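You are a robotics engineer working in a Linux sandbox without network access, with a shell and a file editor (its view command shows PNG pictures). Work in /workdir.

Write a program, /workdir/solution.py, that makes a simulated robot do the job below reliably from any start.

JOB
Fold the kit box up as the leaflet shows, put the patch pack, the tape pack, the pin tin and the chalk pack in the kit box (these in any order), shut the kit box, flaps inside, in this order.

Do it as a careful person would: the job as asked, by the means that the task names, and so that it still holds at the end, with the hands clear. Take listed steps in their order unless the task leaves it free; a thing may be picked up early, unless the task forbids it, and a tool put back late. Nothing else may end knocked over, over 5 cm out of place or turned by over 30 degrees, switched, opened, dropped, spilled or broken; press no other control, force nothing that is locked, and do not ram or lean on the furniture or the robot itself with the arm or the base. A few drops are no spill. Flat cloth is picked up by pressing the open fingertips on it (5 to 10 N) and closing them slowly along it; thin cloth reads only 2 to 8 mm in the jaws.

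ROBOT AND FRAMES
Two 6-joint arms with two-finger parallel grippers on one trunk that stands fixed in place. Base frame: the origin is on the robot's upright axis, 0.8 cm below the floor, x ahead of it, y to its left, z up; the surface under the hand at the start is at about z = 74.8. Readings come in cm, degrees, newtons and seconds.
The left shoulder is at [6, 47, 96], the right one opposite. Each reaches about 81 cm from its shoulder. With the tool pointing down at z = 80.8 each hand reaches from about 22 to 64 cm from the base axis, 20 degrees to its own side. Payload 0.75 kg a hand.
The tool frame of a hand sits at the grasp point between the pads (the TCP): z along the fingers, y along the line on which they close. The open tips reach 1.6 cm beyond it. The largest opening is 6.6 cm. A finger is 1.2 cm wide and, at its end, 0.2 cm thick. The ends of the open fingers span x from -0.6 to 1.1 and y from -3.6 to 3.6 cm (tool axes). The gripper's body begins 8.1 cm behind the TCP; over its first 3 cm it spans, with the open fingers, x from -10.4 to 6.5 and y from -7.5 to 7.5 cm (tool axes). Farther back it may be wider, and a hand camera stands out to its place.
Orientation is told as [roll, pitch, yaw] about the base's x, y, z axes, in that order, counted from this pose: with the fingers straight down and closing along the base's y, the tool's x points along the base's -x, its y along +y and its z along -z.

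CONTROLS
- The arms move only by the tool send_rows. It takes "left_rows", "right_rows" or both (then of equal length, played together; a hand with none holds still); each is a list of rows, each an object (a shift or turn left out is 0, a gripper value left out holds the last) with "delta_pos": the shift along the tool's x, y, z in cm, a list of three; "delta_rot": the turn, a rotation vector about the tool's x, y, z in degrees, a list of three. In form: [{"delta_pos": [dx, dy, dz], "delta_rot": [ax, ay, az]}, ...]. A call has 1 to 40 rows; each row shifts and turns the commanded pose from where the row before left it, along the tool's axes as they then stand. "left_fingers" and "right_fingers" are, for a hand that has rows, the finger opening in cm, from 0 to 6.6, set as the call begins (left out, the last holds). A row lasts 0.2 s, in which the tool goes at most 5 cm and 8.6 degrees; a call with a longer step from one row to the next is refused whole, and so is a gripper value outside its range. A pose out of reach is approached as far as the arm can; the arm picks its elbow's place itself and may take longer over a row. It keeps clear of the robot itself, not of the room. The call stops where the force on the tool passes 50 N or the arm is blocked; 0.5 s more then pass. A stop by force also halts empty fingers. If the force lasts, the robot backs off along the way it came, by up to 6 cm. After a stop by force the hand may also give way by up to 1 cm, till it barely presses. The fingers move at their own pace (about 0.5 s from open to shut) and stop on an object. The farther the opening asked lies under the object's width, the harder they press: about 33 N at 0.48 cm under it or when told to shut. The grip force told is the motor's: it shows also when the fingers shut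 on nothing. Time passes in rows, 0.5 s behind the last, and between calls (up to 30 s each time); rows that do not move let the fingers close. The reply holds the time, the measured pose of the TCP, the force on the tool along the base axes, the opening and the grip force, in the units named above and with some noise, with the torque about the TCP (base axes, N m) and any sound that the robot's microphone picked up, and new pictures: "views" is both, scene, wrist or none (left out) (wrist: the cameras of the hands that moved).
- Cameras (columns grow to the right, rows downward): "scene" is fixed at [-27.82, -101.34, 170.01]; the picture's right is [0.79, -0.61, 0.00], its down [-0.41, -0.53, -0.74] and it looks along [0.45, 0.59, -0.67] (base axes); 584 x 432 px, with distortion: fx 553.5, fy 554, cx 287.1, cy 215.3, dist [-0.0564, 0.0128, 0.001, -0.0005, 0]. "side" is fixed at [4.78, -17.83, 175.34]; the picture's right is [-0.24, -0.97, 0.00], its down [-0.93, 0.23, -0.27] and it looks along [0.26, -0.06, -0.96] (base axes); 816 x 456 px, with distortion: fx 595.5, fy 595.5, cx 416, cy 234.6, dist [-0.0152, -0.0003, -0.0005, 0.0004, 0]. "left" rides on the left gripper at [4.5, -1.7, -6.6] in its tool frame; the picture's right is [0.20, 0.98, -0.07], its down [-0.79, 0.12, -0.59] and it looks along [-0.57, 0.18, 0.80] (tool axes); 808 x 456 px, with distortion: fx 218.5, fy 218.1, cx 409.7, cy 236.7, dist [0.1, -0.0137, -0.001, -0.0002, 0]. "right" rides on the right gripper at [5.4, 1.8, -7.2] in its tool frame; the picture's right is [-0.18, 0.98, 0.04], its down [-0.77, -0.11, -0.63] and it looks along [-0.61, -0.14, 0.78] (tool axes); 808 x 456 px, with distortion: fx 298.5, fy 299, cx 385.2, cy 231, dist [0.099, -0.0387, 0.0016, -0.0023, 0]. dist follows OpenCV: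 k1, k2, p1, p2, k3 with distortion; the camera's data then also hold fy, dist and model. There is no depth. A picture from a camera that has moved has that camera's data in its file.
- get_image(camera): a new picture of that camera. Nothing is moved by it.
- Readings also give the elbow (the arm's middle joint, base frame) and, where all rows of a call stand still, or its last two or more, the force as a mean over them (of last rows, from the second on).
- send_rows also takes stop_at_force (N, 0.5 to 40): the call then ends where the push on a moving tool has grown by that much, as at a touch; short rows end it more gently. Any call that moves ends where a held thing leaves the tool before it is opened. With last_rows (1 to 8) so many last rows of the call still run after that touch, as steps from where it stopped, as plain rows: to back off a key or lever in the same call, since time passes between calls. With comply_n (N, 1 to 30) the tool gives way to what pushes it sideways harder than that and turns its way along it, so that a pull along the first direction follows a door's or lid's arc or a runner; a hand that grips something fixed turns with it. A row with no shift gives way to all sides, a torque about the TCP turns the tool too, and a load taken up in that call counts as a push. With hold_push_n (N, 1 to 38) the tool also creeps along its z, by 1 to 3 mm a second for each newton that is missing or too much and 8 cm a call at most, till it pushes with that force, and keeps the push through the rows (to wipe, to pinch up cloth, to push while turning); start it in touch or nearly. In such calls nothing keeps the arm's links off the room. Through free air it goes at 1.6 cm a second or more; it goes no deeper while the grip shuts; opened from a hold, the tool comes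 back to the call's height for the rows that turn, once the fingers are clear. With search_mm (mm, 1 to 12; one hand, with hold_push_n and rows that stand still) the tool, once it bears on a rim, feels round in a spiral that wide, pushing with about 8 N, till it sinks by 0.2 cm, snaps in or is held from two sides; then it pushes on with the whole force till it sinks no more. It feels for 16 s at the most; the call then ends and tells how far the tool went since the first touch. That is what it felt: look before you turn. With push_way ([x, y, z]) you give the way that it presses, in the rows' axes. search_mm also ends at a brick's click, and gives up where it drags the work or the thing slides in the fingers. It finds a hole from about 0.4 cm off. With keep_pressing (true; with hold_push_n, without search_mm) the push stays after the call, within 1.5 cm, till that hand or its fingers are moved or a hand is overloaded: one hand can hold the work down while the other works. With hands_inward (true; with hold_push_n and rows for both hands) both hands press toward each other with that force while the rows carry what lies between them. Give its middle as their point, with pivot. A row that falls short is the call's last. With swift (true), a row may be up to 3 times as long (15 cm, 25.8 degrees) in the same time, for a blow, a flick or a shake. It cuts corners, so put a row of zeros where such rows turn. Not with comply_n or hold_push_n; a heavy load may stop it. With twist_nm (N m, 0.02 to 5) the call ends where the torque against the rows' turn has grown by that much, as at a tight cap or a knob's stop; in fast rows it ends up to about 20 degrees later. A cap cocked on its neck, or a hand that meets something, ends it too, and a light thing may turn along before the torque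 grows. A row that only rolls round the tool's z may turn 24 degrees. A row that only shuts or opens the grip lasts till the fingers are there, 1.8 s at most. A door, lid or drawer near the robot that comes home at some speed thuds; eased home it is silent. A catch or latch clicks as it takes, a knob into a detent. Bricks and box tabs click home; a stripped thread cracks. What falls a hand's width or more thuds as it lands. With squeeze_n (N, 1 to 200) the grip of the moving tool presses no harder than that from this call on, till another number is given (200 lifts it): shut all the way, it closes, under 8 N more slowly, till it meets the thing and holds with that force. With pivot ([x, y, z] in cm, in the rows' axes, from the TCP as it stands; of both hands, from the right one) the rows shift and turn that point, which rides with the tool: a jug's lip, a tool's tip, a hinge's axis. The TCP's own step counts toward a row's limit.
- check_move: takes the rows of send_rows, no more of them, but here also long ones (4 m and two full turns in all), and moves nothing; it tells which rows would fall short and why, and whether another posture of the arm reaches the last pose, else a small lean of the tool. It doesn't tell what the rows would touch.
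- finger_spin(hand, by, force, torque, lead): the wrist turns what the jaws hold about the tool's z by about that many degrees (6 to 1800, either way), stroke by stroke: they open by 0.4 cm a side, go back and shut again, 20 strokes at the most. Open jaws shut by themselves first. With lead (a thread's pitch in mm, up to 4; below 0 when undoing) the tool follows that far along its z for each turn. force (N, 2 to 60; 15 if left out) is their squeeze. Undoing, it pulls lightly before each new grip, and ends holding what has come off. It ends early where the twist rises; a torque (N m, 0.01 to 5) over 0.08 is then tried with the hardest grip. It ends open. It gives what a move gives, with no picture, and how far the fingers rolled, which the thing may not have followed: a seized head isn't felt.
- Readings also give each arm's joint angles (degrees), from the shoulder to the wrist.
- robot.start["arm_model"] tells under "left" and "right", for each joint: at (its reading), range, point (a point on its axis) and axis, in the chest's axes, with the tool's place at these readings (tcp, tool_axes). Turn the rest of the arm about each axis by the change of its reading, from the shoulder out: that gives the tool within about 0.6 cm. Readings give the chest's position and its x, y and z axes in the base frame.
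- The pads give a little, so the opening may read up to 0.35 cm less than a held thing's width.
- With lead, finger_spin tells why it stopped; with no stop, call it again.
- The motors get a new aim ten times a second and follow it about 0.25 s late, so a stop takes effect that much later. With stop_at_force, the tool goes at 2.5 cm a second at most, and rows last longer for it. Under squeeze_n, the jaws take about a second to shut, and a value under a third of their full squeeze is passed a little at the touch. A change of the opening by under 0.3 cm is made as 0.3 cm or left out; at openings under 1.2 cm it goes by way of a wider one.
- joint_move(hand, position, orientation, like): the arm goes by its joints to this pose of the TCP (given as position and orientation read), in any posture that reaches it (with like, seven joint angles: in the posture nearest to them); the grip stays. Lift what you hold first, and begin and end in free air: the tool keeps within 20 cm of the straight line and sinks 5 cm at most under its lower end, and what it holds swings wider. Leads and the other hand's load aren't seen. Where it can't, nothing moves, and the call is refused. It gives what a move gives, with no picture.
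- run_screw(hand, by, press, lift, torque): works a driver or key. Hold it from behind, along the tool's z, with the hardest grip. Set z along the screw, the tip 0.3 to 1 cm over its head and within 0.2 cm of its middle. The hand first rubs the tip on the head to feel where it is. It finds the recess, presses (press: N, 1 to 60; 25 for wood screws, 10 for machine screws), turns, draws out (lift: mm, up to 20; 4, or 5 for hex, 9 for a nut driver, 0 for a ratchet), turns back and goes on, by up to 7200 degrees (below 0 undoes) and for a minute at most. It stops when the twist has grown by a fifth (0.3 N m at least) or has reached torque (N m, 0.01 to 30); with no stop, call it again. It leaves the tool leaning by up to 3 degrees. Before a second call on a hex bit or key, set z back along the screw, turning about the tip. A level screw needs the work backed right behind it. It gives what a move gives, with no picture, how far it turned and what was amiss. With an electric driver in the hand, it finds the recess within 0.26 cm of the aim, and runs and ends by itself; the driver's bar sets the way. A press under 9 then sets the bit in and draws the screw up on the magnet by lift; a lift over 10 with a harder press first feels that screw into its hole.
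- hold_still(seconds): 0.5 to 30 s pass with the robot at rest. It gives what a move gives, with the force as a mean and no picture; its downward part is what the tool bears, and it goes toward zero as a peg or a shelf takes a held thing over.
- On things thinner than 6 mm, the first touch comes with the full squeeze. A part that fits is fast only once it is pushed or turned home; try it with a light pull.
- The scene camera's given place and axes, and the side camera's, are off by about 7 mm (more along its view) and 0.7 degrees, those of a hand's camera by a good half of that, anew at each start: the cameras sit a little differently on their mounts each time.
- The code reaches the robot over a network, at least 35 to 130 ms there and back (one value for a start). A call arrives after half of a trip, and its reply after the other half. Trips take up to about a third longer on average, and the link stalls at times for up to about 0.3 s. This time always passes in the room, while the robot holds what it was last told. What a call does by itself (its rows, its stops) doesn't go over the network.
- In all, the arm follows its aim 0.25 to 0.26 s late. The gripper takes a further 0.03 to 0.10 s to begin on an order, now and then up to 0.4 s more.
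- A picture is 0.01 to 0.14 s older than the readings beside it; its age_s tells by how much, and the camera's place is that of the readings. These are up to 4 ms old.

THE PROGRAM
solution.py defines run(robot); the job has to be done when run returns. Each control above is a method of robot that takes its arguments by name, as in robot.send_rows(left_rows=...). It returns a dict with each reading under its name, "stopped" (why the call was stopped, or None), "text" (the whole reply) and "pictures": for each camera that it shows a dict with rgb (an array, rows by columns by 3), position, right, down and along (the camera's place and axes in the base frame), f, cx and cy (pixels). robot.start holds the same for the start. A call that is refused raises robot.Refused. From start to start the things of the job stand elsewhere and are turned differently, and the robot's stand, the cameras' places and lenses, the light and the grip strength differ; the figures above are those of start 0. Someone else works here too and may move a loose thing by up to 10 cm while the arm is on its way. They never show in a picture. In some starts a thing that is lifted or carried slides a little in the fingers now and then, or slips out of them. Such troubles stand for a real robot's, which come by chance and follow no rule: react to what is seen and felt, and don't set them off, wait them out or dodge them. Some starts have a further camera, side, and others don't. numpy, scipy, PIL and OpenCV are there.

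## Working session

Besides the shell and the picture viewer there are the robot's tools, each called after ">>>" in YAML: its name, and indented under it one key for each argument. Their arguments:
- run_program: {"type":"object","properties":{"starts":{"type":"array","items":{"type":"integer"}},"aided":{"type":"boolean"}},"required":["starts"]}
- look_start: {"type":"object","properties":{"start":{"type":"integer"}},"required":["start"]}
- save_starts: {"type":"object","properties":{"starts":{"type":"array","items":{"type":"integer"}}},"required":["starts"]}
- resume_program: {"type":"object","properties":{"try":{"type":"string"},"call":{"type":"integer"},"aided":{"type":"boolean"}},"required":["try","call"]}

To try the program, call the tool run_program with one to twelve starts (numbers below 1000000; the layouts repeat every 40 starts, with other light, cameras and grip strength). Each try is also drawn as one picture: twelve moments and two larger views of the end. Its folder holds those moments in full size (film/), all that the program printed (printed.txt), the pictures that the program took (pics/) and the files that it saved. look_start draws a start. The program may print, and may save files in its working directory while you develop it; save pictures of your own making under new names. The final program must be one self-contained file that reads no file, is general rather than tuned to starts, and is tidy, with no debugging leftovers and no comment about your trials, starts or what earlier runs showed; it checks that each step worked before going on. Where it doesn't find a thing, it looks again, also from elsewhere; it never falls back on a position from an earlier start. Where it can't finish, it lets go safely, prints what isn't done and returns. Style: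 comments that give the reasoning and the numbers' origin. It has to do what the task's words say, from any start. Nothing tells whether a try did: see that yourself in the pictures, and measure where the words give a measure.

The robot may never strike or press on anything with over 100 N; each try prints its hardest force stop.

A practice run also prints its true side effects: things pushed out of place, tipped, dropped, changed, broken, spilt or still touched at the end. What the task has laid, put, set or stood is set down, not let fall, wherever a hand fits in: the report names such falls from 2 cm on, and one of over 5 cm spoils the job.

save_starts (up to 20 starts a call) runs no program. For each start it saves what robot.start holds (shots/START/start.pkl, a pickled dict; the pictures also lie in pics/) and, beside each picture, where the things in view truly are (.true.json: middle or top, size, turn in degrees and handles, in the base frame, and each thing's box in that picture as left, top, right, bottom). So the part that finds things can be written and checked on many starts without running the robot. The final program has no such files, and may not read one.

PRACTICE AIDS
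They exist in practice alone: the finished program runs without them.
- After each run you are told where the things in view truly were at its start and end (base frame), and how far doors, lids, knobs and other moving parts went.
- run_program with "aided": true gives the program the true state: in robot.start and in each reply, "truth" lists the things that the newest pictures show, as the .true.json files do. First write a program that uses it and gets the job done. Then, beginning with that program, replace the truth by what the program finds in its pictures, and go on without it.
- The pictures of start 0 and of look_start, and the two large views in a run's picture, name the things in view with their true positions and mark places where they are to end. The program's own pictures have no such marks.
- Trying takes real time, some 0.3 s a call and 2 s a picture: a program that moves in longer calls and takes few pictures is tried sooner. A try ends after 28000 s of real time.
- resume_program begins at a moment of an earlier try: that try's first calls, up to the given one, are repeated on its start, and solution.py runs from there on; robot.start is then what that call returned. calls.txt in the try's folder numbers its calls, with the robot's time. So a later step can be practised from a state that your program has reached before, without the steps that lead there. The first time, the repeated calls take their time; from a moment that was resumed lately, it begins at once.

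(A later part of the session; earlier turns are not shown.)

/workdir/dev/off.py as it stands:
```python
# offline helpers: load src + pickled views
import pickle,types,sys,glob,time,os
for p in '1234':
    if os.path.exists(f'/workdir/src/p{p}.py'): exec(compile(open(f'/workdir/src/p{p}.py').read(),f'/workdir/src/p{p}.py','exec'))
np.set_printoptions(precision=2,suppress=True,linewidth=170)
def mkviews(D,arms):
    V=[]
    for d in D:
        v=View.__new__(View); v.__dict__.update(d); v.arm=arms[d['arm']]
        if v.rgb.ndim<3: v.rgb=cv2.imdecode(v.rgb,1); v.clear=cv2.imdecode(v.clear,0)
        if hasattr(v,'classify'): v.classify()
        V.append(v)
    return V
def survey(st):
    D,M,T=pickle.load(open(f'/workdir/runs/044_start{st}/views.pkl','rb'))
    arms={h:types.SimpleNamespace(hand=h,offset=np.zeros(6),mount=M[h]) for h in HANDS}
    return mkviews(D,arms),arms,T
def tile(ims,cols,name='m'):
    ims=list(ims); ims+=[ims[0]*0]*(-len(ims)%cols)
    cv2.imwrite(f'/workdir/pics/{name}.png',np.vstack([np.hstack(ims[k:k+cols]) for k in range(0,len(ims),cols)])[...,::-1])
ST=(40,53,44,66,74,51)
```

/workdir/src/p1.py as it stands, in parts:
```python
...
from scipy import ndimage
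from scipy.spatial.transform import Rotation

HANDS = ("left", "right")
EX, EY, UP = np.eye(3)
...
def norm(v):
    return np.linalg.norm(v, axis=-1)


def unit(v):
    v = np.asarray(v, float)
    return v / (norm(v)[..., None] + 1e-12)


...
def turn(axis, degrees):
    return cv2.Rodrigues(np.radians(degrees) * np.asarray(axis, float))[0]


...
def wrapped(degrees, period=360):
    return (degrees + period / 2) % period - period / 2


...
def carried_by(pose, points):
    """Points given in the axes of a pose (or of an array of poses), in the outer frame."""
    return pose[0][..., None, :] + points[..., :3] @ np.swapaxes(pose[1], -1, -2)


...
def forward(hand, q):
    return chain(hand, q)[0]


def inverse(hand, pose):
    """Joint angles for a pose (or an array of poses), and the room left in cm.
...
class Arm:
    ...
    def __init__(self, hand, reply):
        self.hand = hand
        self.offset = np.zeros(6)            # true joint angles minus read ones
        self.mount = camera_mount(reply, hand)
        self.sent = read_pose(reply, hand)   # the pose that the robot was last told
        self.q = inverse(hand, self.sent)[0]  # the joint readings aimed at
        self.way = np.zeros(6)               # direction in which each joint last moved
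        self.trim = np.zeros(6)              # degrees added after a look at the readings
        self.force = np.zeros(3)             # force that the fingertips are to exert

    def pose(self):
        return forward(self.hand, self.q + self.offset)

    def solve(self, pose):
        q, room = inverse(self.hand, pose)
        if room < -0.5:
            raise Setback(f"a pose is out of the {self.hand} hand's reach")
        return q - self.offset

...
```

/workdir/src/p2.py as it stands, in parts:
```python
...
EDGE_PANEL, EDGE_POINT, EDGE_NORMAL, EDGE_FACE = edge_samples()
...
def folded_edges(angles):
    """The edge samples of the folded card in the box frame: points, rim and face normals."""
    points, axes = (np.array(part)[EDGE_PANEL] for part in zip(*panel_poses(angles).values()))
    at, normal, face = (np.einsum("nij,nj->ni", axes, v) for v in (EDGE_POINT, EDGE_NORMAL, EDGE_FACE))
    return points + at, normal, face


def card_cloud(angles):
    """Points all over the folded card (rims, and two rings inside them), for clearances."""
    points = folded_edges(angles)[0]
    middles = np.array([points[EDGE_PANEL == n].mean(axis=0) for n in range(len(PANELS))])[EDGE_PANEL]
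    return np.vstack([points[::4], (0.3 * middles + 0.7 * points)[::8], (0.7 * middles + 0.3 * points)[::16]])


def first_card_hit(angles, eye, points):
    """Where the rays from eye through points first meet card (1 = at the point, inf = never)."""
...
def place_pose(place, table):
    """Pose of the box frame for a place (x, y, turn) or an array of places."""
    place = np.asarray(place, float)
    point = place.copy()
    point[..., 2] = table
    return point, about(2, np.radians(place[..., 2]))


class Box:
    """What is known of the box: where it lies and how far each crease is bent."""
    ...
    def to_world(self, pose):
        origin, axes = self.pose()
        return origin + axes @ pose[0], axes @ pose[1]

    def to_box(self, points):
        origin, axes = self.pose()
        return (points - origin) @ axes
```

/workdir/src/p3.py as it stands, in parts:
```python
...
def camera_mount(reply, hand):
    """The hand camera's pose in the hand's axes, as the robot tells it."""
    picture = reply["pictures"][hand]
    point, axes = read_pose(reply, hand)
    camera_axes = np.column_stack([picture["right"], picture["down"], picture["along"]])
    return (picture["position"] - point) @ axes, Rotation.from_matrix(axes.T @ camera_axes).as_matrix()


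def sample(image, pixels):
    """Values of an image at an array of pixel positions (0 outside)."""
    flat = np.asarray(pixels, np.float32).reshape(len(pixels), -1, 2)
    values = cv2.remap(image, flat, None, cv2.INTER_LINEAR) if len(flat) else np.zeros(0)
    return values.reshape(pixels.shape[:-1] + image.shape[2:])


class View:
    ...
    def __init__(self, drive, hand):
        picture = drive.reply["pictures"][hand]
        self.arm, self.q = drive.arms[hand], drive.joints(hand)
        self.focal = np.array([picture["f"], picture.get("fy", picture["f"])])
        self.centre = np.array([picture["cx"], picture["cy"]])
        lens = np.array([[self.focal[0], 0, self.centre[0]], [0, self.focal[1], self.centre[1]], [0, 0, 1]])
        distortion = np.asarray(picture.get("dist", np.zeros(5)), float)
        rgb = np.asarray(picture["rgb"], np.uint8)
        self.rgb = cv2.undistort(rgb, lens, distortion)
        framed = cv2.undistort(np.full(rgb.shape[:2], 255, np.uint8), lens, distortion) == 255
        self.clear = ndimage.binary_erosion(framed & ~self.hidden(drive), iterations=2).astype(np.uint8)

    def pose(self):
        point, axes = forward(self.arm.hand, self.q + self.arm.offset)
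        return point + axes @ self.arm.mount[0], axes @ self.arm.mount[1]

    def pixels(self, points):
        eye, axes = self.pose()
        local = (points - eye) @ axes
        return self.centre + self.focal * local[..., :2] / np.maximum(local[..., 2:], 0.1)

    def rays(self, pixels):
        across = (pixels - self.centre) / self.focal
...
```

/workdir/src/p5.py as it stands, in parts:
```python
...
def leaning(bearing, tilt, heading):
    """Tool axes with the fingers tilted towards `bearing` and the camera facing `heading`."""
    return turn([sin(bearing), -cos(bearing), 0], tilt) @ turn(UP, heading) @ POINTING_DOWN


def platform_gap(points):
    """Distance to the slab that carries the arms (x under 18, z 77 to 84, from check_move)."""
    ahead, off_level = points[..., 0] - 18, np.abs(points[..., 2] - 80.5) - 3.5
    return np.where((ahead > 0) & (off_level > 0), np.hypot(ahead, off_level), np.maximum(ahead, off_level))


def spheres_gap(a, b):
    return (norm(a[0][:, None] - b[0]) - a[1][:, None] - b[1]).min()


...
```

View /workdir/pics/m.png

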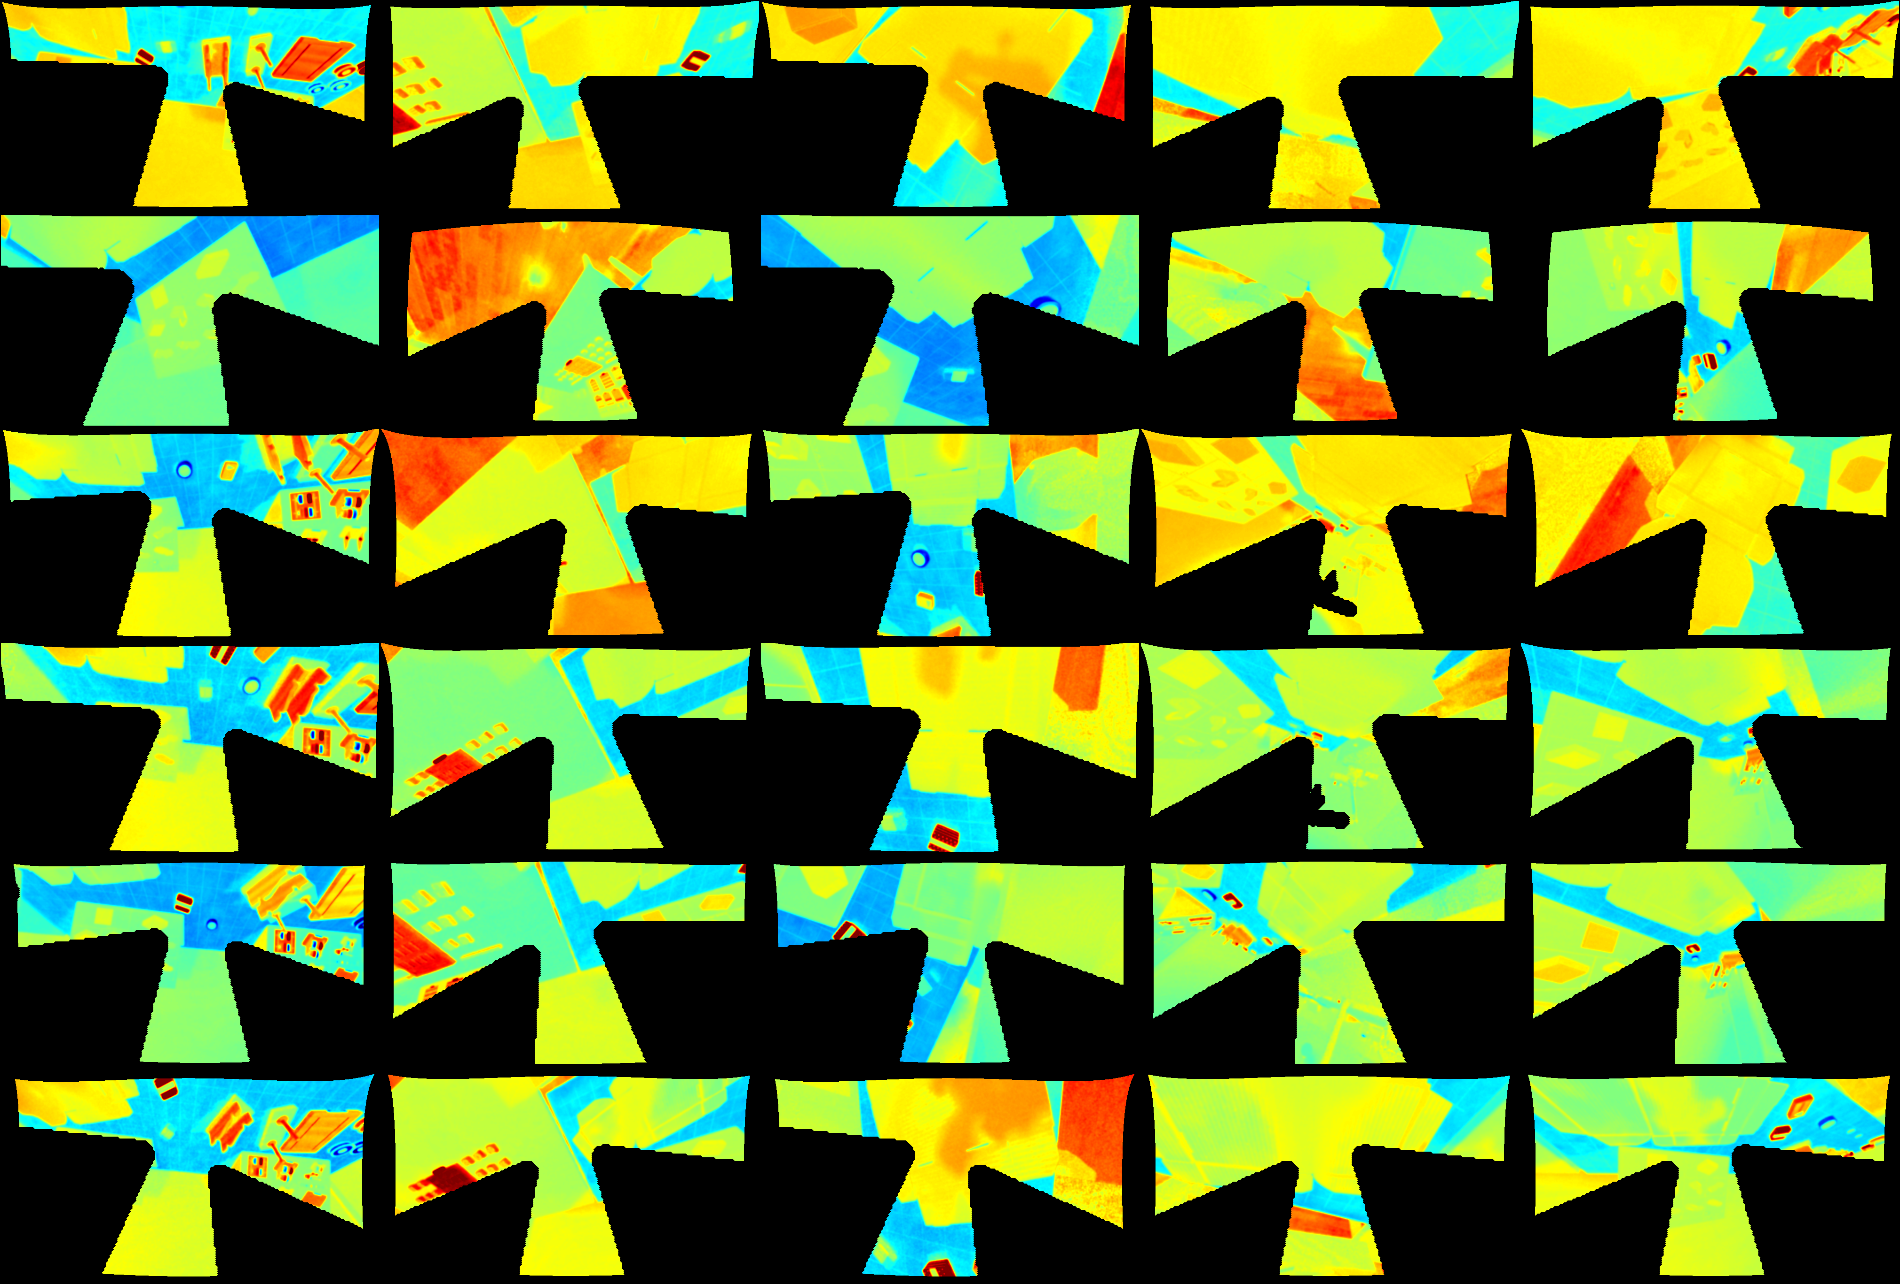

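```bash
cd /workdir; python3 - <<'E'
s=open('/workdir/src/p3.py').read()
s=s.replace("""iterations=2).astype(np.uint8)

""","""iterations=2).astype(np.uint8)
        self.classify()

    def classify(self):
        \"\"\"The green mat has the least red for its green, whatever the light and the shadows.\"\"\"
        smooth = cv2.GaussianBlur(self.rgb.astype(np.float32), (0, 0), 3) + 10
        self.mat_ratio = np.percentile((smooth[..., 0] / smooth[..., 1])[self.clear > 0], 2) * 1.02
        red, green, _ = cv2.split(cv2.GaussianBlur(self.rgb.astype(np.float32), (0, 0), 0.9) + 10)
        warmth = red - 0.9 * self.mat_ratio * green
        self.warmth = np.float32(warmth / np.percentile(warmth[self.clear > 0], 85))  # mat 0.1, card 1

""",1)
open('/workdir/src/p3.py','w').write(s)
E
cat > src/p4.py <<'E'
# ---------------------------------------------------------------- finding the box

def silhouette(view, box, among=slice(None)):
    """The edge samples with no card beside them as this camera sees it, and their outward ways."""
    numbers = np.arange(len(EDGE_POINT))[among]
    points, normals, faces = (part[among] for part in folded_edges(box.angles))
    eye = box.to_box(view.pose()[0])
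    rays = unit(points - eye)
    outward = unit(np.cross(np.cross(normals, faces), rays))
    outward *= np.sign(np.sum(outward * (normals + faces), axis=1))[:, None]
    keep = np.sum(normals * rays, axis=1) * np.sum(faces * rays, axis=1) < 0
    keep[keep] = np.isinf(first_card_hit(box.angles, eye, (points + 0.55 * outward)[keep]))
    return numbers[keep], points[keep], outward[keep]


def outline_contrast(view, pose, points, outward, width):
    """How much warmer the picture is just inside an outline than outside, for each box pose."""
    inside, outside = (view.pixels(carried_by(pose, points + outward * way)) for way in (-width, width))
    seen = sample(view.clear, inside) * sample(view.clear, outside)
    return (seen * np.clip(sample(view.warmth, inside) - sample(view.warmth, outside), -0.2, 0.5)).sum(axis=-1)


def search_place(views, box, reach, degrees):
    """Move the box to the place within reach that suits the pictures best, coarse to fine."""
    while reach > 0.5:
        shifts = np.linspace(-reach, reach, 15)
        places = box.place + np.array(list(product(shifts, shifts, np.linspace(-degrees, degrees, 17))))
        poses, every = place_pose(places, box.table), 3 if reach > 3 else 1
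        scores = sum(outline_contrast(view, poses, *silhouette(view, box, slice(0, None, every))[1:],
                                      max(reach / 8, 0.25)) for view in views)
        box.place = places[scores.argmax()]
        reach, degrees = reach / 4, degrees / 4


def match_edges(view, box, reach):
    """Across the expected outline, find the steepest fall of warmth within `reach` degrees."""
    numbers, points, outward = silhouette(view, box)
    expected = view.pixels(carried_by(box.pose(), points))
    rim = np.cross(outward, points - box.to_box(view.pose()[0]))
    across = unit(view.pixels(carried_by(box.pose(), points + unit(rim) * 0.05)) - expected)[:, ::-1] * (-1, 1)
    pixels = np.radians(reach) * view.focal[0]
    steps = np.arange(-round(pixels) - 1.5, round(pixels) + 1.6, 0.5)
    lines = expected[:, None] + across[:, None] * steps[:, None]
    profile = sample(view.warmth, lines)
    fall = (profile[:, :-4] - profile[:, 4:]) * sample(view.clear, lines)[:, 2:-2]
    best = (fall * (1 - 0.4 * (steps[2:-2] / pixels) ** 2))[:, 1:-1].argmax(axis=1)
    before, peak, after = (fall[np.arange(len(best)), best + i] for i in range(3))
    found = steps[best + 3] + 0.25 * np.clip((before - after) / np.minimum(before - 2 * peak + after, -1e-6), -2, 2)
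    good = (peak > 0.12) & (np.minimum(before, after) > 0) & (np.abs(found) < pixels - 0.3)
    return numbers[good], (expected + across * found[:, None])[good], across[good]


def fit_edges(views, box, apply, spread, reaches):
    """Adjust some unknowns, of the given prior spread, till the model's outline lies on the seen one.

    Returns the share of the outline in view that then has an edge within 1.5 pixels.
    """
    x = np.zeros(len(spread))

    def misses(values):
        apply(values * spread)
        points = carried_by(box.pose(), folded_edges(box.angles)[0])
        return np.concatenate([np.sum((view.pixels(points[numbers]) - seen) * across, axis=1)
                               for view, (numbers, seen, across) in zip(views, matches)])

    for reach in reaches:
        matches = [match_edges(view, box, reach) for view in views]
        miss = misses(x)
        slopes = np.column_stack([(misses(x + step) - miss) / 0.01 for step in np.eye(len(x)) * 0.01])
        change, noise = np.zeros(len(x)), reach * 1.2   # pixels; wrong matches lie farther off
        for _ in range(4):
            weighted = slopes.T / (noise ** 2 + (miss + slopes @ change) ** 2) / 4
            change = -np.linalg.solve(weighted @ slopes + np.eye(len(x)), weighted @ miss + x)
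        x += change
        miss = misses(x)
    in_view = sum(sample(view.clear, view.pixels(carried_by(box.pose(), silhouette(view, box)[1]))).sum()
                  for view in views)
    return np.sum(np.abs(miss) < 1.5) / max(in_view, 60)


def calibrate(views, box, arms):
    """The flat blank is the target for the joints' zero errors, the camera mounts and the table."""
    place, table, before = box.place, box.table, [(arm, arm.offset, arm.mount) for arm in arms]

    def apply(x):
        box.place, box.table = place + x[:3], table + x[3]
        for (arm, offset, mount), values in zip(before, x[4:].reshape(-1, 12)):
            arm.offset = offset + np.radians(values[:6])
            arm.mount = mount[0] + values[6:9], turn(values[9:], 1) @ mount[1]

    # The spreads follow the robot's data sheet: wrist errors of a few degrees, mounts 4 mm off.
    per_arm = [1.2, 0.6, 0.6, 2.5, 2.5, 2.5] + [0.3] * 3 + [0.4] * 3
    return fit_edges(views, box, apply, np.array([3, 3, 6, 1] + per_arm * len(before)),
                     (7, 6, 5, 4, 3, 2, 1.3, 0.8, 0.6))


E
cat > dev/t1.py <<'E'
exec(open('/workdir/dev/off.py').read())
out={}
for st in ST:
    V,arms,T=survey(st); b=T['kit box']; tp=np.r_[b['centre'][:2],wrapped(b['yaw']-180)]
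    box=Box(74.); box.place=np.array([38.,-18,-10]); t0=time.time()
    search_place(V[4:9],box,22,56); print(st,'rough',box.place-tp,round(time.time()-t0,1))
    s=calibrate(V,box,arms.values()); print('   ',round(s,2),box.place-tp,round(box.table-b['foot_top_z'][0],2),round(time.time()-t0,1),*[np.degrees(a.offset) for a in arms.values()])
    out[st]=(box.place,box.table,{h:(a.offset,a.mount) for h,a in arms.items()})
pickle.dump(out,open('/workdir/dev/cal2.pkl','wb'))
E
python3 dev/t1.py
```

```text
40 rough [ 1.4  -0.14 -2.31] 1.2
    0.88 [-0.45 -0.26 -0.21] 0.03 2.8 [ 0.19 -0.34  0.22 -2.18 -0.55 -1.72] [-0.69 -0.24  0.33  0.44  1.42 -2.36]
53 rough [-2.4   2.47 -1.19] 0.9
    0.87 [-0.63 -0.14 -0.3 ] -0.16 2.7 [-0.6   0.64 -0.22  1.59  0.77 -1.47] [ 1.01  0.46  0.28 -3.48  0.82 -0.15]
44 rough [ 1.52  3.65 -1.31] 1.0
    0.92 [-0.62 -0.54 -1.02] 0.11 2.8 [ 0.11 -0.02 -0.2  -2.42 -0.1   2.36] [-0.42 -0.06  0.31 -1.17  2.51 -0.  ]
66 rough [ 0.96 -0.01  1.5 ] 1.0
    0.87 [ 0.54 -0.39 -0.99] 0.17 2.6 [ 0.73 -0.2   0.12 -3.82 -3.45 -2.74] [-1.12 -0.28  0.08  0.7   0.11  1.56]
74 rough [ 0.75 -1.3   0.  ] 1.2
    0.76 [ 0.48 -0.29 -0.37] 0.03 3.2 [-0.21 -0.02 -0.17 -1.59 -2.57 -0.16] [-0.99 -0.06  0.1   0.65 -0.21 -0.26]
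51 rough [-1.39  0.95  1.12] 1.1
    0.91 [ 0.19  0.31 -0.17] 0.32 2.6 [-0.46  0.02  0.08  2.29 -0.28 -1.76] [ 0.88 -0.14 -0.17 -1.21 -0.83  1.9 ]
```

```bash
cd /workdir; cat > dev/t2.py <<'E'
exec(open('/workdir/dev/off.py').read())
C=pickle.load(open('/workdir/dev/cal2.pkl','rb'))
def load(st):
    V,arms,T=survey(st); box=Box(C[st][1]); box.place=C[st][0]
    for h in arms: arms[h].offset,arms[h].mount=C[st][2][h]
    return V,arms,T,box
def resid(v,box):
    n,s,a=match_edges(v,box,0.8); return n,np.sum((v.pixels(carried_by(box.pose(),folded_edges(box.angles)[0])[n])-s)*a,1)
if __name__=='__main__':
  for st in ST:
    for h in HANDS:
        V,arms,T,box=load(st); b=T['kit box']; l=T['kit box lid']['centre']; w=T['kit box wall top']['centre']; tp=np.r_[b['centre'][:2],np.degrees(np.arctan2(l[0]-w[0],w[1]-l[1]))]
        W=[v for v in V if v.arm.hand==h]; r0=np.concatenate([resid(v,box)[1] for v in W])
        P=[(np.array([0,10,0.]),leaning(-60,35,k)) if h=='left' else (np.array([0,-3,0.]),leaning(60,15,k)) for k in (0,90,-90)]
        Q=[inverse(h,box.to_world(p))[0]-arms[h].offset for p in P]; ref=[box.to_box(forward(h,q+arms[h].offset)[0]) for q in Q]
        s=calibrate(W,box,[arms[h]]); r=np.concatenate([resid(v,box)[1] for v in W])
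        print(st,h[0],round(s,2),box.place-tp,round(box.table-b['foot_top_z'][0],2),'res %.2f %.2f bias %.2f'%(np.median(abs(r0)),np.median(abs(r)),np.median(r)),*[box.to_box(forward(h,q+arms[h].offset)[0])-x for q,x in zip(Q,ref)])
E
python3 dev/t2.py
```

```text
Traceback (most recent call last):
  File "/workdir/dev/t2.py", line 14, in <module>
    P=[(np.array([0,10,0.]),leaning(-60,35,k)) if h=='left' else (np.array([0,-3,0.]),leaning(60,15,k)) for k in (0,90,-90)]
                            ^^^^^^^
NameError: name 'leaning' is not defined
```

```bash
cd /workdir; sed -i "s/for p in '1234':/for p in '123456':/" dev/off.py; python3 dev/t2.py
```

```text
40 l 0.9 [-0.46 -0.34 -0.48] 0.23 res 0.24 0.22 bias 0.01 [-0.02  0.02 -0.05] [-0.02  0.02 -0.05] [-0.02  0.02 -0.05]
40 r 0.86 [-0.43 -0.28 -0.53] 0.01 res 0.31 0.31 bias -0.07 [-0.   -0.01  0.02] [-0.   -0.01  0.02] [-0.   -0.01  0.02]Traceback (most recent call last):
  File "/workdir/dev/t2.py", line 12, in <module>
    V,arms,T,box=load(st); b=T['kit box']; l=T['kit box lid']['centre']; w=T['kit box wall top']['centre']; tp=np.r_[b['centre'][:2],np.degrees(np.arctan2(l[0]-w[0],w[1]-l[1]))]
                                                                           ~^^^^^^^^^^^^^^^^^^^^
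KeyError: 'kit box wall top'
```

```bash
cd /workdir; sed -i "s/w=T\['kit box wall top'\]\['centre'\]/w=T.get('kit box wall top',b)['centre']/" dev/t2.py; python3 dev/t2.py | cut -c1-110
```

```text
40 l 0.9 [-0.46 -0.34 -0.48] 0.23 res 0.24 0.22 bias 0.01 [-0.02  0.02 -0.05] [-0.02  0.02 -0.05] [-0.02  0.02
40 r 0.86 [-0.43 -0.28 -0.53] 0.01 res 0.31 0.31 bias -0.07 [-0.   -0.01  0.02] [-0.   -0.01  0.02] [-0.   -0.
53 l 0.83 [-0.72 -0.1  -0.7 ] -0.06 res 0.49 0.44 bias 0.06 [-0.01 -0.14 -0.08] [-0.01 -0.14 -0.08] [-0.01 -0.
53 r 0.91 [-0.66 -0.16 -0.22] -0.21 res 0.35 0.37 bias -0.01 [ 0.01  0.02 -0.05] [ 0.01  0.02 -0.05] [ 0.01  0
44 l 0.93 [-0.64 -0.56 -0.73] 0.27 res 0.28 0.27 bias 0.00 [ 0.03 -0.01 -0.02] [ 0.03 -0.01 -0.02] [ 0.03 -0.0
44 r 0.93 [-0.62 -0.53 -0.81] 0.08 res 0.30 0.30 bias -0.06 [-0.   -0.01  0.01] [-0.   -0.01  0.01] [-0.   -0.
66 l 0.84 [ 0.51 -0.48 -0.7 ] 0.12 res 0.33 0.31 bias 0.04 [0.   0.07 0.04] [0.   0.07 0.04] [0.   0.07 0.04]
66 r 0.9 [ 0.58 -0.42 -0.88] 0.18 res 0.25 0.28 bias -0.04 [ 0.   -0.01  0.  ] [ 0.   -0.01  0.  ] [ 0.   -0.0
74 l 0.73 [ 0.5  -0.45 -0.41] 0.25 res 0.31 0.24 bias -0.01 [0.04 0.09 0.03] [0.04 0.09 0.03] [0.04 0.09 0.03]
74 r 0.79 [ 0.51 -0.26 -0.7 ] -0.03 res 0.29 0.28 bias -0.05 [-0.01 -0.05  0.08] [-0.01 -0.05  0.08] [-0.01 -0
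51 l 0.93 [0.21 0.48 0.12] 0.31 res 0.29 0.22 bias -0.01 [-0.02 -0.1  -0.1 ] [-0.02 -0.1  -0.1 ] [-0.02 -0.1  
51 r 0.91 [0.21 0.22 0.29] 0.35 res 0.36 0.35 bias -0.17 [ 0.01  0.03 -0.03] [ 0.01  0.03 -0.03] [ 0.01  0.03 
```

```bash
cd /workdir; cat > /tmp/c8.py <<'E'
exec(open('/workdir/dev/t2.py').read().split("if __name__")[0])
ims=[]
for st in ST:
    V,arms,T,box=load(st)
    for n,ch,sg in (('patch pack',0,1),('tape pack',1,1),('pin tin',0,-1),('chalk pack',1,-1)):
        c=np.array(T[n]['centre']); c[:2]+=box.place[:2]-T['kit box']['centre'][:2]
        ring=c+np.array([[3,0,0],[-3,0,0],[0,3,0],[0,-3,0]])
        W=sorted([v for v in V if sample(v.clear,v.pixels(ring)).all()],key=lambda v:norm(v.pose()[0]-c)**2/(v.pose()[0]-c)[2])
        v=W[0]; u=v.pixels(c); r=v.focal[0]*6/((c-v.pose()[0])@v.pose()[1][:,2])
        g=np.dstack(np.meshgrid(np.linspace(-r,r,200)+u[0],np.linspace(-r,r,200)+u[1]))
        f=np.log(cv2.GaussianBlur(v.rgb.astype(np.float32),(0,0),0.9)+10); a=f[...,0]-f[...,1]-np.log(v.mat_ratio); b=f[...,2]-f[...,1]
        m=(abs(a)<0.06)&(v.clear>0); b-=np.median(b[m]); F=np.float32(np.dstack([a,b,f[...,1]-np.median(f[...,1][m])]))
        C_=sample(F,g); e=C_[...,ch]*sg; top=e>np.percentile(e,96)
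        print(st,n,len(W),np.median(C_[top],0),end=' | ')
        ims+=[sample(v.rgb,g),cv2.applyColorMap(np.clip(128+e*(110 if n[:2] in('pa','ch') else 300),0,255).astype(np.uint8),cv2.COLORMAP_JET)[...,::-1]]
    print()
tile(ims,8)
E
python3 /tmp/c8.py
```

```text
40 patch pack 7 [ 0.72 -0.01 -0.52] | 40 tape pack 7 [ 0.07  0.42 -0.58] | 40 pin tin 5 [-0.03 -0.18 -0.84] | 40 chalk pack 7 [ 0.45 -0.75  0.14] | 
53 patch pack 4 [ 0.89 -0.08 -0.77] | 53 tape pack 7 [ 0.    0.53 -0.68] | 53 pin tin 3 [-0.19 -0.19 -0.91] | 53 chalk pack 6 [ 0.47 -0.98  0.25] | 
44 patch pack 7 [ 0.78 -0.25 -0.4 ] | 44 tape pack 8 [ 0.05  0.54 -0.54] | 44 pin tin 9 [-0.23 -0.25  0.  ] | 44 chalk pack 7 [ 0.32 -1.22  0.35] | 
66 patch pack 7 [ 0.72 -0.15 -0.36] | 66 tape pack 8 [ 0.09  0.5  -0.5 ] | 66 pin tin 5 [-0.12 -0.26 -0.17] | 66 chalk pack 3 [ 0.38 -0.84  0.34] | 
74 patch pack 7 [ 0.91 -0.05 -0.44] | 74 tape pack 9 [ 0.01  0.46 -0.35] | 74 pin tin 7 [-0.21 -0.18 -0.34] | 74 chalk pack 6 [ 0.37 -0.82  0.37] | 
51 patch pack 10 [ 0.74  0.03 -0.22] | 51 tape pack 8 [ 0.07  0.48 -0.36] | 51 pin tin 6 [-0.14 -0.1  -0.14] | 51 chalk pack 8 [ 0.45 -0.73  0.43] | 
```

View /workdir/pics/m.png

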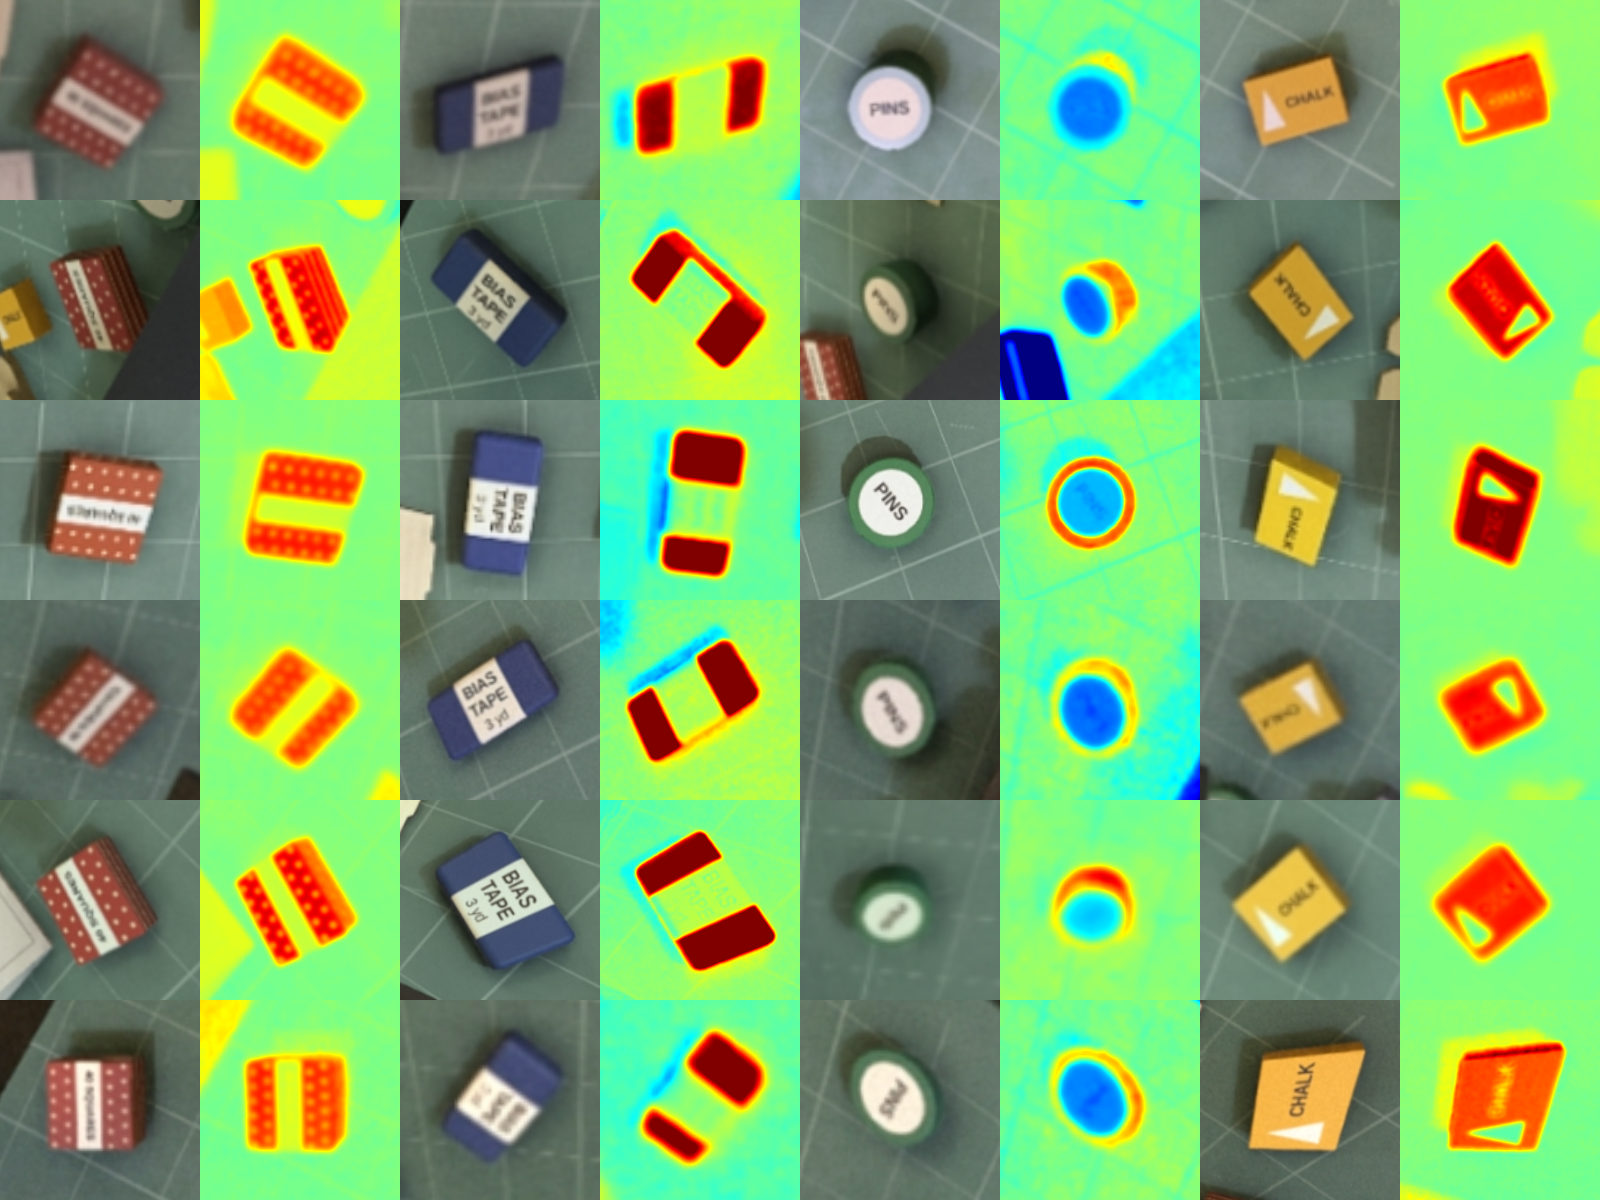

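```bash
cd /workdir; python3 - <<'E'
s=open('/workdir/src/p3.py').read()
a=s.index("    def classify(self):"); b=s.index("    def pose(self):")
s=s[:a]+'''    def classify(self):
        """Tell colours by their ratios to green, against the mat's: that cancels cast and shadow.

        Of all large things the mat has the least red. Its log ratios taken as 0, card has
        0.25 or more in red, the patch pack 0.75, and in blue tape has 0.5 and chalk -0.8.
        """
        coarse = cv2.GaussianBlur(self.rgb.astype(np.float32), (0, 0), 3) + 10
        mat_red = np.percentile((coarse[..., 0] / coarse[..., 1])[self.clear > 0], 3) * 1.02
        self.arm.mat_reds.append(mat_red)
        mat_red = min(mat_red, 1.04 * np.median(self.arm.mat_reds))   # there may be no mat in view
        red, green, blue = cv2.split(cv2.GaussianBlur(self.rgb.astype(np.float32), (0, 0), 0.9) + 10)
        redness, blueness = np.log(red / green / mat_red), np.log(blue / green)
        mat = (redness < max(0.08, np.percentile(redness[self.clear > 0], 1))) & (self.clear > 0)
        blueness -= np.median(blueness[mat])
        self.warmth = np.float32((red - 0.9 * mat_red * green) / (0.6 * np.median(green[mat])))   # card 1
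        self.marks = {"mat": (redness < 0.13) & (blueness < 0.2), "patch pack": redness > 0.47,
                      "tape pack": blueness > 0.22, "chalk pack": (blueness < -0.48) & (redness > 0.2),
                      "pin tin": self.warmth > 0.5}   # the tin is as green as the mat, its label is not

'''+s[b:]
open('/workdir/src/p3.py','w').write(s)
s=open('/workdir/src/p1.py').read()
s=s.replace("""        self.mount = camera_mount(reply, hand)
""","""        self.mount = camera_mount(reply, hand)
        self.mat_reds = []                   # the mat's tint in this camera's pictures so far
""")
open('/workdir/src/p1.py','w').write(s)
s=open('/workdir/dev/off.py').read()
s=s.replace("mount=M[h])","mount=M[h],mat_reds=[])")
open('/workdir/dev/off.py','w').write(s)
E
cat >> src/p4.py <<'E'
# ---------------------------------------------------------------- finding the things, mapping the table

# Usual length, width and height; each varies by some percent.
SIZES = {"patch pack": (5.5, 5.5, 1.9), "tape pack": (7.8, 3.9, 1.8),
         "chalk pack": (5.2, 3.8, 1.8), "pin tin": (4.7, 4.7, 2.1)}
TIN_LABEL = 0.76   # diameter of the label over that of the tin
MAP_LOW, MAP_HIGH = np.array([0, -85]), np.array([90, 65])


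class Thing(namedtuple("Thing", "middle heading length width")):
    """A pack or the tin as it lies: the middle of its underside, and the way of its length."""

    def cloud(self):
        local = np.array(list(product(np.linspace(-0.5, 0.5, 5), np.linspace(-0.5, 0.5, 4), (0.2, 1.8))))
        return carried_by((self.middle, turn(UP, self.heading)), local * (self.length, self.width, 1))


def map_grid(cell, height):
    x, y = np.meshgrid(*(np.arange(low, high, cell) for low, high in zip(MAP_LOW, MAP_HIGH)), indexing="ij")
    return np.dstack([x, y, np.full_like(x, height, float)])


def votes(views, mark, cell, heights):
    """For each cell of the map: the weight of the views that show a mark at all heights, and of all."""
    grids = [map_grid(cell, height) for height in heights]
    marked, seen = np.zeros((2,) + grids[0].shape[:2])
    for view in views:
        pixels = [view.pixels(grid) for grid in grids]
        sight = view.pose()[0] - grids[0]
        weight = (sight[..., 2] / norm(sight)) ** 3 * np.prod([sample(view.clear, p) for p in pixels], axis=0)
        marked += weight * np.prod([sample(view.marks[mark].astype(np.uint8), p) for p in pixels], axis=0)
        seen += weight
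    return marked, seen


def find_thing(views, name, level, near, others, cell=0.2):
    """The patch of a thing's colour that is most like it in size, or None.

    A spot belongs to a pack's footprint where its colour shows both near the bottom and
    at the top, which takes the side faces out of slanting views.
    """
    length, width, height = SIZES[name]
    tin = name == "pin tin"
    marked, seen = votes(views, name, cell, [level + height] + [level + 0.6] * (not tin))
    mask = (marked > 0.5 * seen) & (seen > 0.05)
    labels, _ = ndimage.label(mask if tin else ndimage.distance_transform_edt(~mask) < 1.9 / cell)
    best, least = None, 1.0
    for number, window in enumerate(ndimage.find_objects(labels), start=1):
        cells = np.argwhere((labels[window] == number) & mask[window]) + [w.start for w in window]
        middle, sides, heading = cv2.minAreaRect(np.float32(MAP_LOW + cells * cell))
        filled = cv2.contourArea(cv2.convexHull(np.float32(cells * cell))) / max(np.prod(sides), 1e-6)
        long, short = (np.sort(sides)[::-1] + cell / 2) / (TIN_LABEL if tin else 1)
        thing = Thing(np.append(middle, level), heading + 90 * (sides[0] < sides[1]), long, short)
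        cost = (1.5 * (abs(np.log(long / length)) + abs(np.log(short / width)))
                + 2 * abs(filled - (0.8 if tin else 0.93)) + norm(thing.middle - near) / 120)
        if cost < least and all(norm(thing.middle - o.middle) > 2.5 for o in others):
            best, least = thing, cost
    return best


def platform_gap(points):
    """Distance to the slab that carries the arms (x under 18, z 77 to 84, from check_move)."""
    ahead, off_level = points[..., 0] - 18, np.abs(points[..., 2] - 80.5) - 3.5
    return np.where((ahead > 0) & (off_level > 0), np.hypot(ahead, off_level), np.maximum(ahead, off_level))


class Room:
    """The table's outline, and the distance to whatever stands on it besides the job's things."""

    def __init__(self, views, box, things):
        self.table = box.table
        ground = map_grid(1, box.table)
        marked, seen = votes(views, "mat", 1, [box.table])
        free = (marked > 0.2 * seen) & (marked > 0.03)
        for points in [carried_by(box.pose(), card_cloud(box.angles))] + [t.cloud() for t in things]:
            free |= cKDTree(points).query(ground)[0] < 1.3
        free |= np.isfinite(first_card_hit(box.angles, UP * 999, box.to_box(ground).reshape(-1, 3))).reshape(free.shape)
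        free = ndimage.binary_opening(ndimage.binary_closing(free))
        labels, _ = ndimage.label(free)
        free = labels == np.bincount(labels[free]).argmax()

        # The table's edges and the leaflet's foot all run the same two ways.
        slope = np.gradient(ndimage.gaussian_filter(free * 1.0, 1.5))
        weights = (seen > 0.1) & (ground[..., 0] > 21)
        self.axes = turn(UP, np.angle(np.sum(weights * (slope[0] + 1j * slope[1]) ** 4), deg=True) / 4)[:, :2]
        mat = ground[free & (marked > 0.5 * seen)] @ self.axes
        self.low, self.high = np.percentile(mat, [0.3, 99.7], axis=0)

        labels, count = ndimage.label(ndimage.binary_opening(
            ~free & (self.inside(ground) > 1) & (ground[..., 0] > 19), np.ones((2, 2))))
        behind_box = box.to_world((np.zeros(3), np.eye(3)))[0] + self.axes[:, 0] * 30
        leaflet = np.bincount(labels[(labels > 0) & (norm(ground - behind_box) < 20)], minlength=1).argmax()
        solid = np.zeros(free.shape + (45,), bool)
        for number in range(1, count + 1):
            spot = labels == number
            if number == leaflet:   # 27 cm tall, leaning back by 36 degrees
                for z in range(28):
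                    solid[..., z] |= ndimage.shift(spot, self.axes[:2, 0] * 0.7 * z, order=0)
            else:                   # its height is not seen: take it for as tall as it is broad
                solid[spot, :min(round(1.2 * np.sqrt(spot.sum())), 13)] = True
        self.distance = np.float32(ndimage.distance_transform_edt(~solid) - ndimage.distance_transform_edt(solid))

    def inside(self, points):
        """How far points lie inside the table's edges."""
        along = points @ self.axes
        return np.minimum(along - self.low, self.high - along).min(axis=-1)

    def gap(self, points):
        cells = np.moveaxis(points - np.append(MAP_LOW, self.table), -1, 0)
        standing = ndimage.map_coordinates(self.distance, cells, order=1, mode="nearest") - 0.5
        return np.minimum(standing, platform_gap(points))


E
python3 - <<'E'
s=open('/workdir/src/p5.py').read()
a=s.index("def platform_gap"); b=s.index("def spheres_gap"); open('/workdir/src/p5.py','w').write(s[:a]+s[b:])
s=open('/workdir/src/p1.py').read(); open('/workdir/src/p1.py','w').write(s.replace("from scipy.spatial.transform","from scipy.spatial import cKDTree\nfrom scipy.spatial.transform"))
E
python3 dev/t1.py | grep -v rough; cat > dev/t3.py <<'E'
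exec(open('/workdir/dev/t2.py').read().split("if __name__")[0])
ims=[]
for st in ST:
    V,arms,T,box=load(st); th={}; t0=time.time(); b=T['kit box']; tb=Box(b['foot_top_z'][0]); l=T['kit box lid']['centre']; w=T.get('kit box wall top',b)['centre']; tb.place=np.r_[b['centre'][:2],np.degrees(np.arctan2(l[0]-w[0],w[1]-l[1]))]
    for n in SIZES:
        t=find_thing(V,n,box.table,box.to_world((EY*25,np.eye(3)))[0],th.values())
        if t is None: print(st,n,'none'); continue
        th[n]=t; print(st,n[:5],(box.to_box(t.middle)-tb.to_box(np.array(T[n]['centre'])))[:2],round(wrapped(t.heading-T[n]['yaw'],90)),np.array([t.length,t.width])-sorted(T[n]['size'][:2])[::-1],end=' ')
    t1=time.time(); R=Room(V,box,th.values()); print('%.1f %.1f'%(t1-t0,time.time()-t1))
    G=map_grid(0.25,box.table); acc=0; ws=1e-6
    for v in V:
        p=v.pixels(G); s=v.pose()[0]-G; w=(s[...,2]/norm(s))**12*sample(v.clear,p); acc=acc+sample(v.rgb,p)*w[...,None]; ws=ws+w
    im=np.uint8(acc/ws[...,None])
    for m,c in ((R.inside(G)>0,(0,255,255)),(R.gap(G+UP*.2)<0,(255,0,0)),(R.gap(G+UP*11)<0,(255,0,255))): im[cv2.morphologyEx(np.uint8(m),cv2.MORPH_GRADIENT,np.ones((2,2)))>0]=c
    ims.append(im[::-1,::-1])
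tile(ims,3)
E
python3 dev/t3.py
```

```text
    0.87 [-0.45 -0.26 -0.2 ] 0.03 3.1 [ 0.19 -0.33  0.2  -2.18 -0.54 -1.72] [-0.69 -0.24  0.33  0.44  1.42 -2.36]
    0.83 [-0.62 -0.13 -0.31] -0.14 2.9 [-0.58  0.62 -0.22  1.59  0.78 -1.46] [ 1.    0.46  0.26 -3.47  0.83 -0.16]
    0.91 [-0.62 -0.54 -1.02] 0.11 3.1 [ 0.11 -0.03 -0.2  -2.42 -0.1   2.37] [-0.42 -0.07  0.32 -1.17  2.5  -0.  ]
    0.86 [ 0.54 -0.39 -0.99] 0.16 2.6 [ 0.73 -0.19  0.11 -3.82 -3.45 -2.73] [-1.12 -0.28  0.08  0.7   0.11  1.56]
    0.75 [ 0.48 -0.29 -0.38] 0.04 3.2 [-0.22 -0.02 -0.17 -1.59 -2.57 -0.16] [-1.   -0.06  0.09  0.65 -0.21 -0.26]
    0.91 [ 0.19  0.31 -0.17] 0.32 2.7 [-0.46  0.02  0.08  2.29 -0.29 -1.76] [ 0.88 -0.14 -0.17 -1.21 -0.83  1.9 ]
40 patch [ 0.07 -0.19] -1 [-0.23 -0.23] 40 tape  [-0.11  0.02] -1 [-0.2 -0.6] 40 chalk [-0.  -0.3] 1 [ 0.07 -0.14] 40 pin t [ 0.1  -0.12] -21 [-0.39 -0.66] 5.0 0.2
53 patch [-0.15 -0.04] 1 [0.3  0.14] 53 tape  [-0.32  0.03] 0 [-0.1  -0.13] 53 chalk [-0.19 -0.11] 0 [0.4  0.23] 53 pin t [0.05 0.12] -4 [-0.46 -0.72] 4.4 0.2
44 patch [-0.01 -0.1 ] -1 [ 0.09 -0.11] 44 tape  [-0.1  -0.03] -1 [-0.01 -0.25] 44 chalk [-0.16 -0.07] -1 [0.34 0.47] 44 pin t [-0.06 -0.  ] -20 [-0.66 -0.66] 4.7 0.2
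66 patch [ 0.03 -0.24] -1 [ 0.34 -0.13] 66 tape pack none
66 chalk [-0.03 -0.27] -1 [-0.04  0.34] 66 pin t [-0.13  0.03] -4 [-0.22 -0.4 ] 4.5 0.2
74 patch [-0.09 -0.19] 1 [ 0.01 -0.03] 74 tape  [-0.07 -0.05] -1 [-0.26 -0.06] 74 chalk [ 0.02 -0.36] -2 [0.12 0.28] 74 pin t [-40.01  30.14] 40 [0.43 0.43] 4.4 0.2
51 patch [ 0.02 -0.12] 1 [0.4  0.13] 51 tape pack none
51 chalk [ 0.   -0.27] 1 [0.14 0.2 ] 51 pin t [0.03 0.  ] 14 [-0.19 -0.46] 4.4 0.2
```

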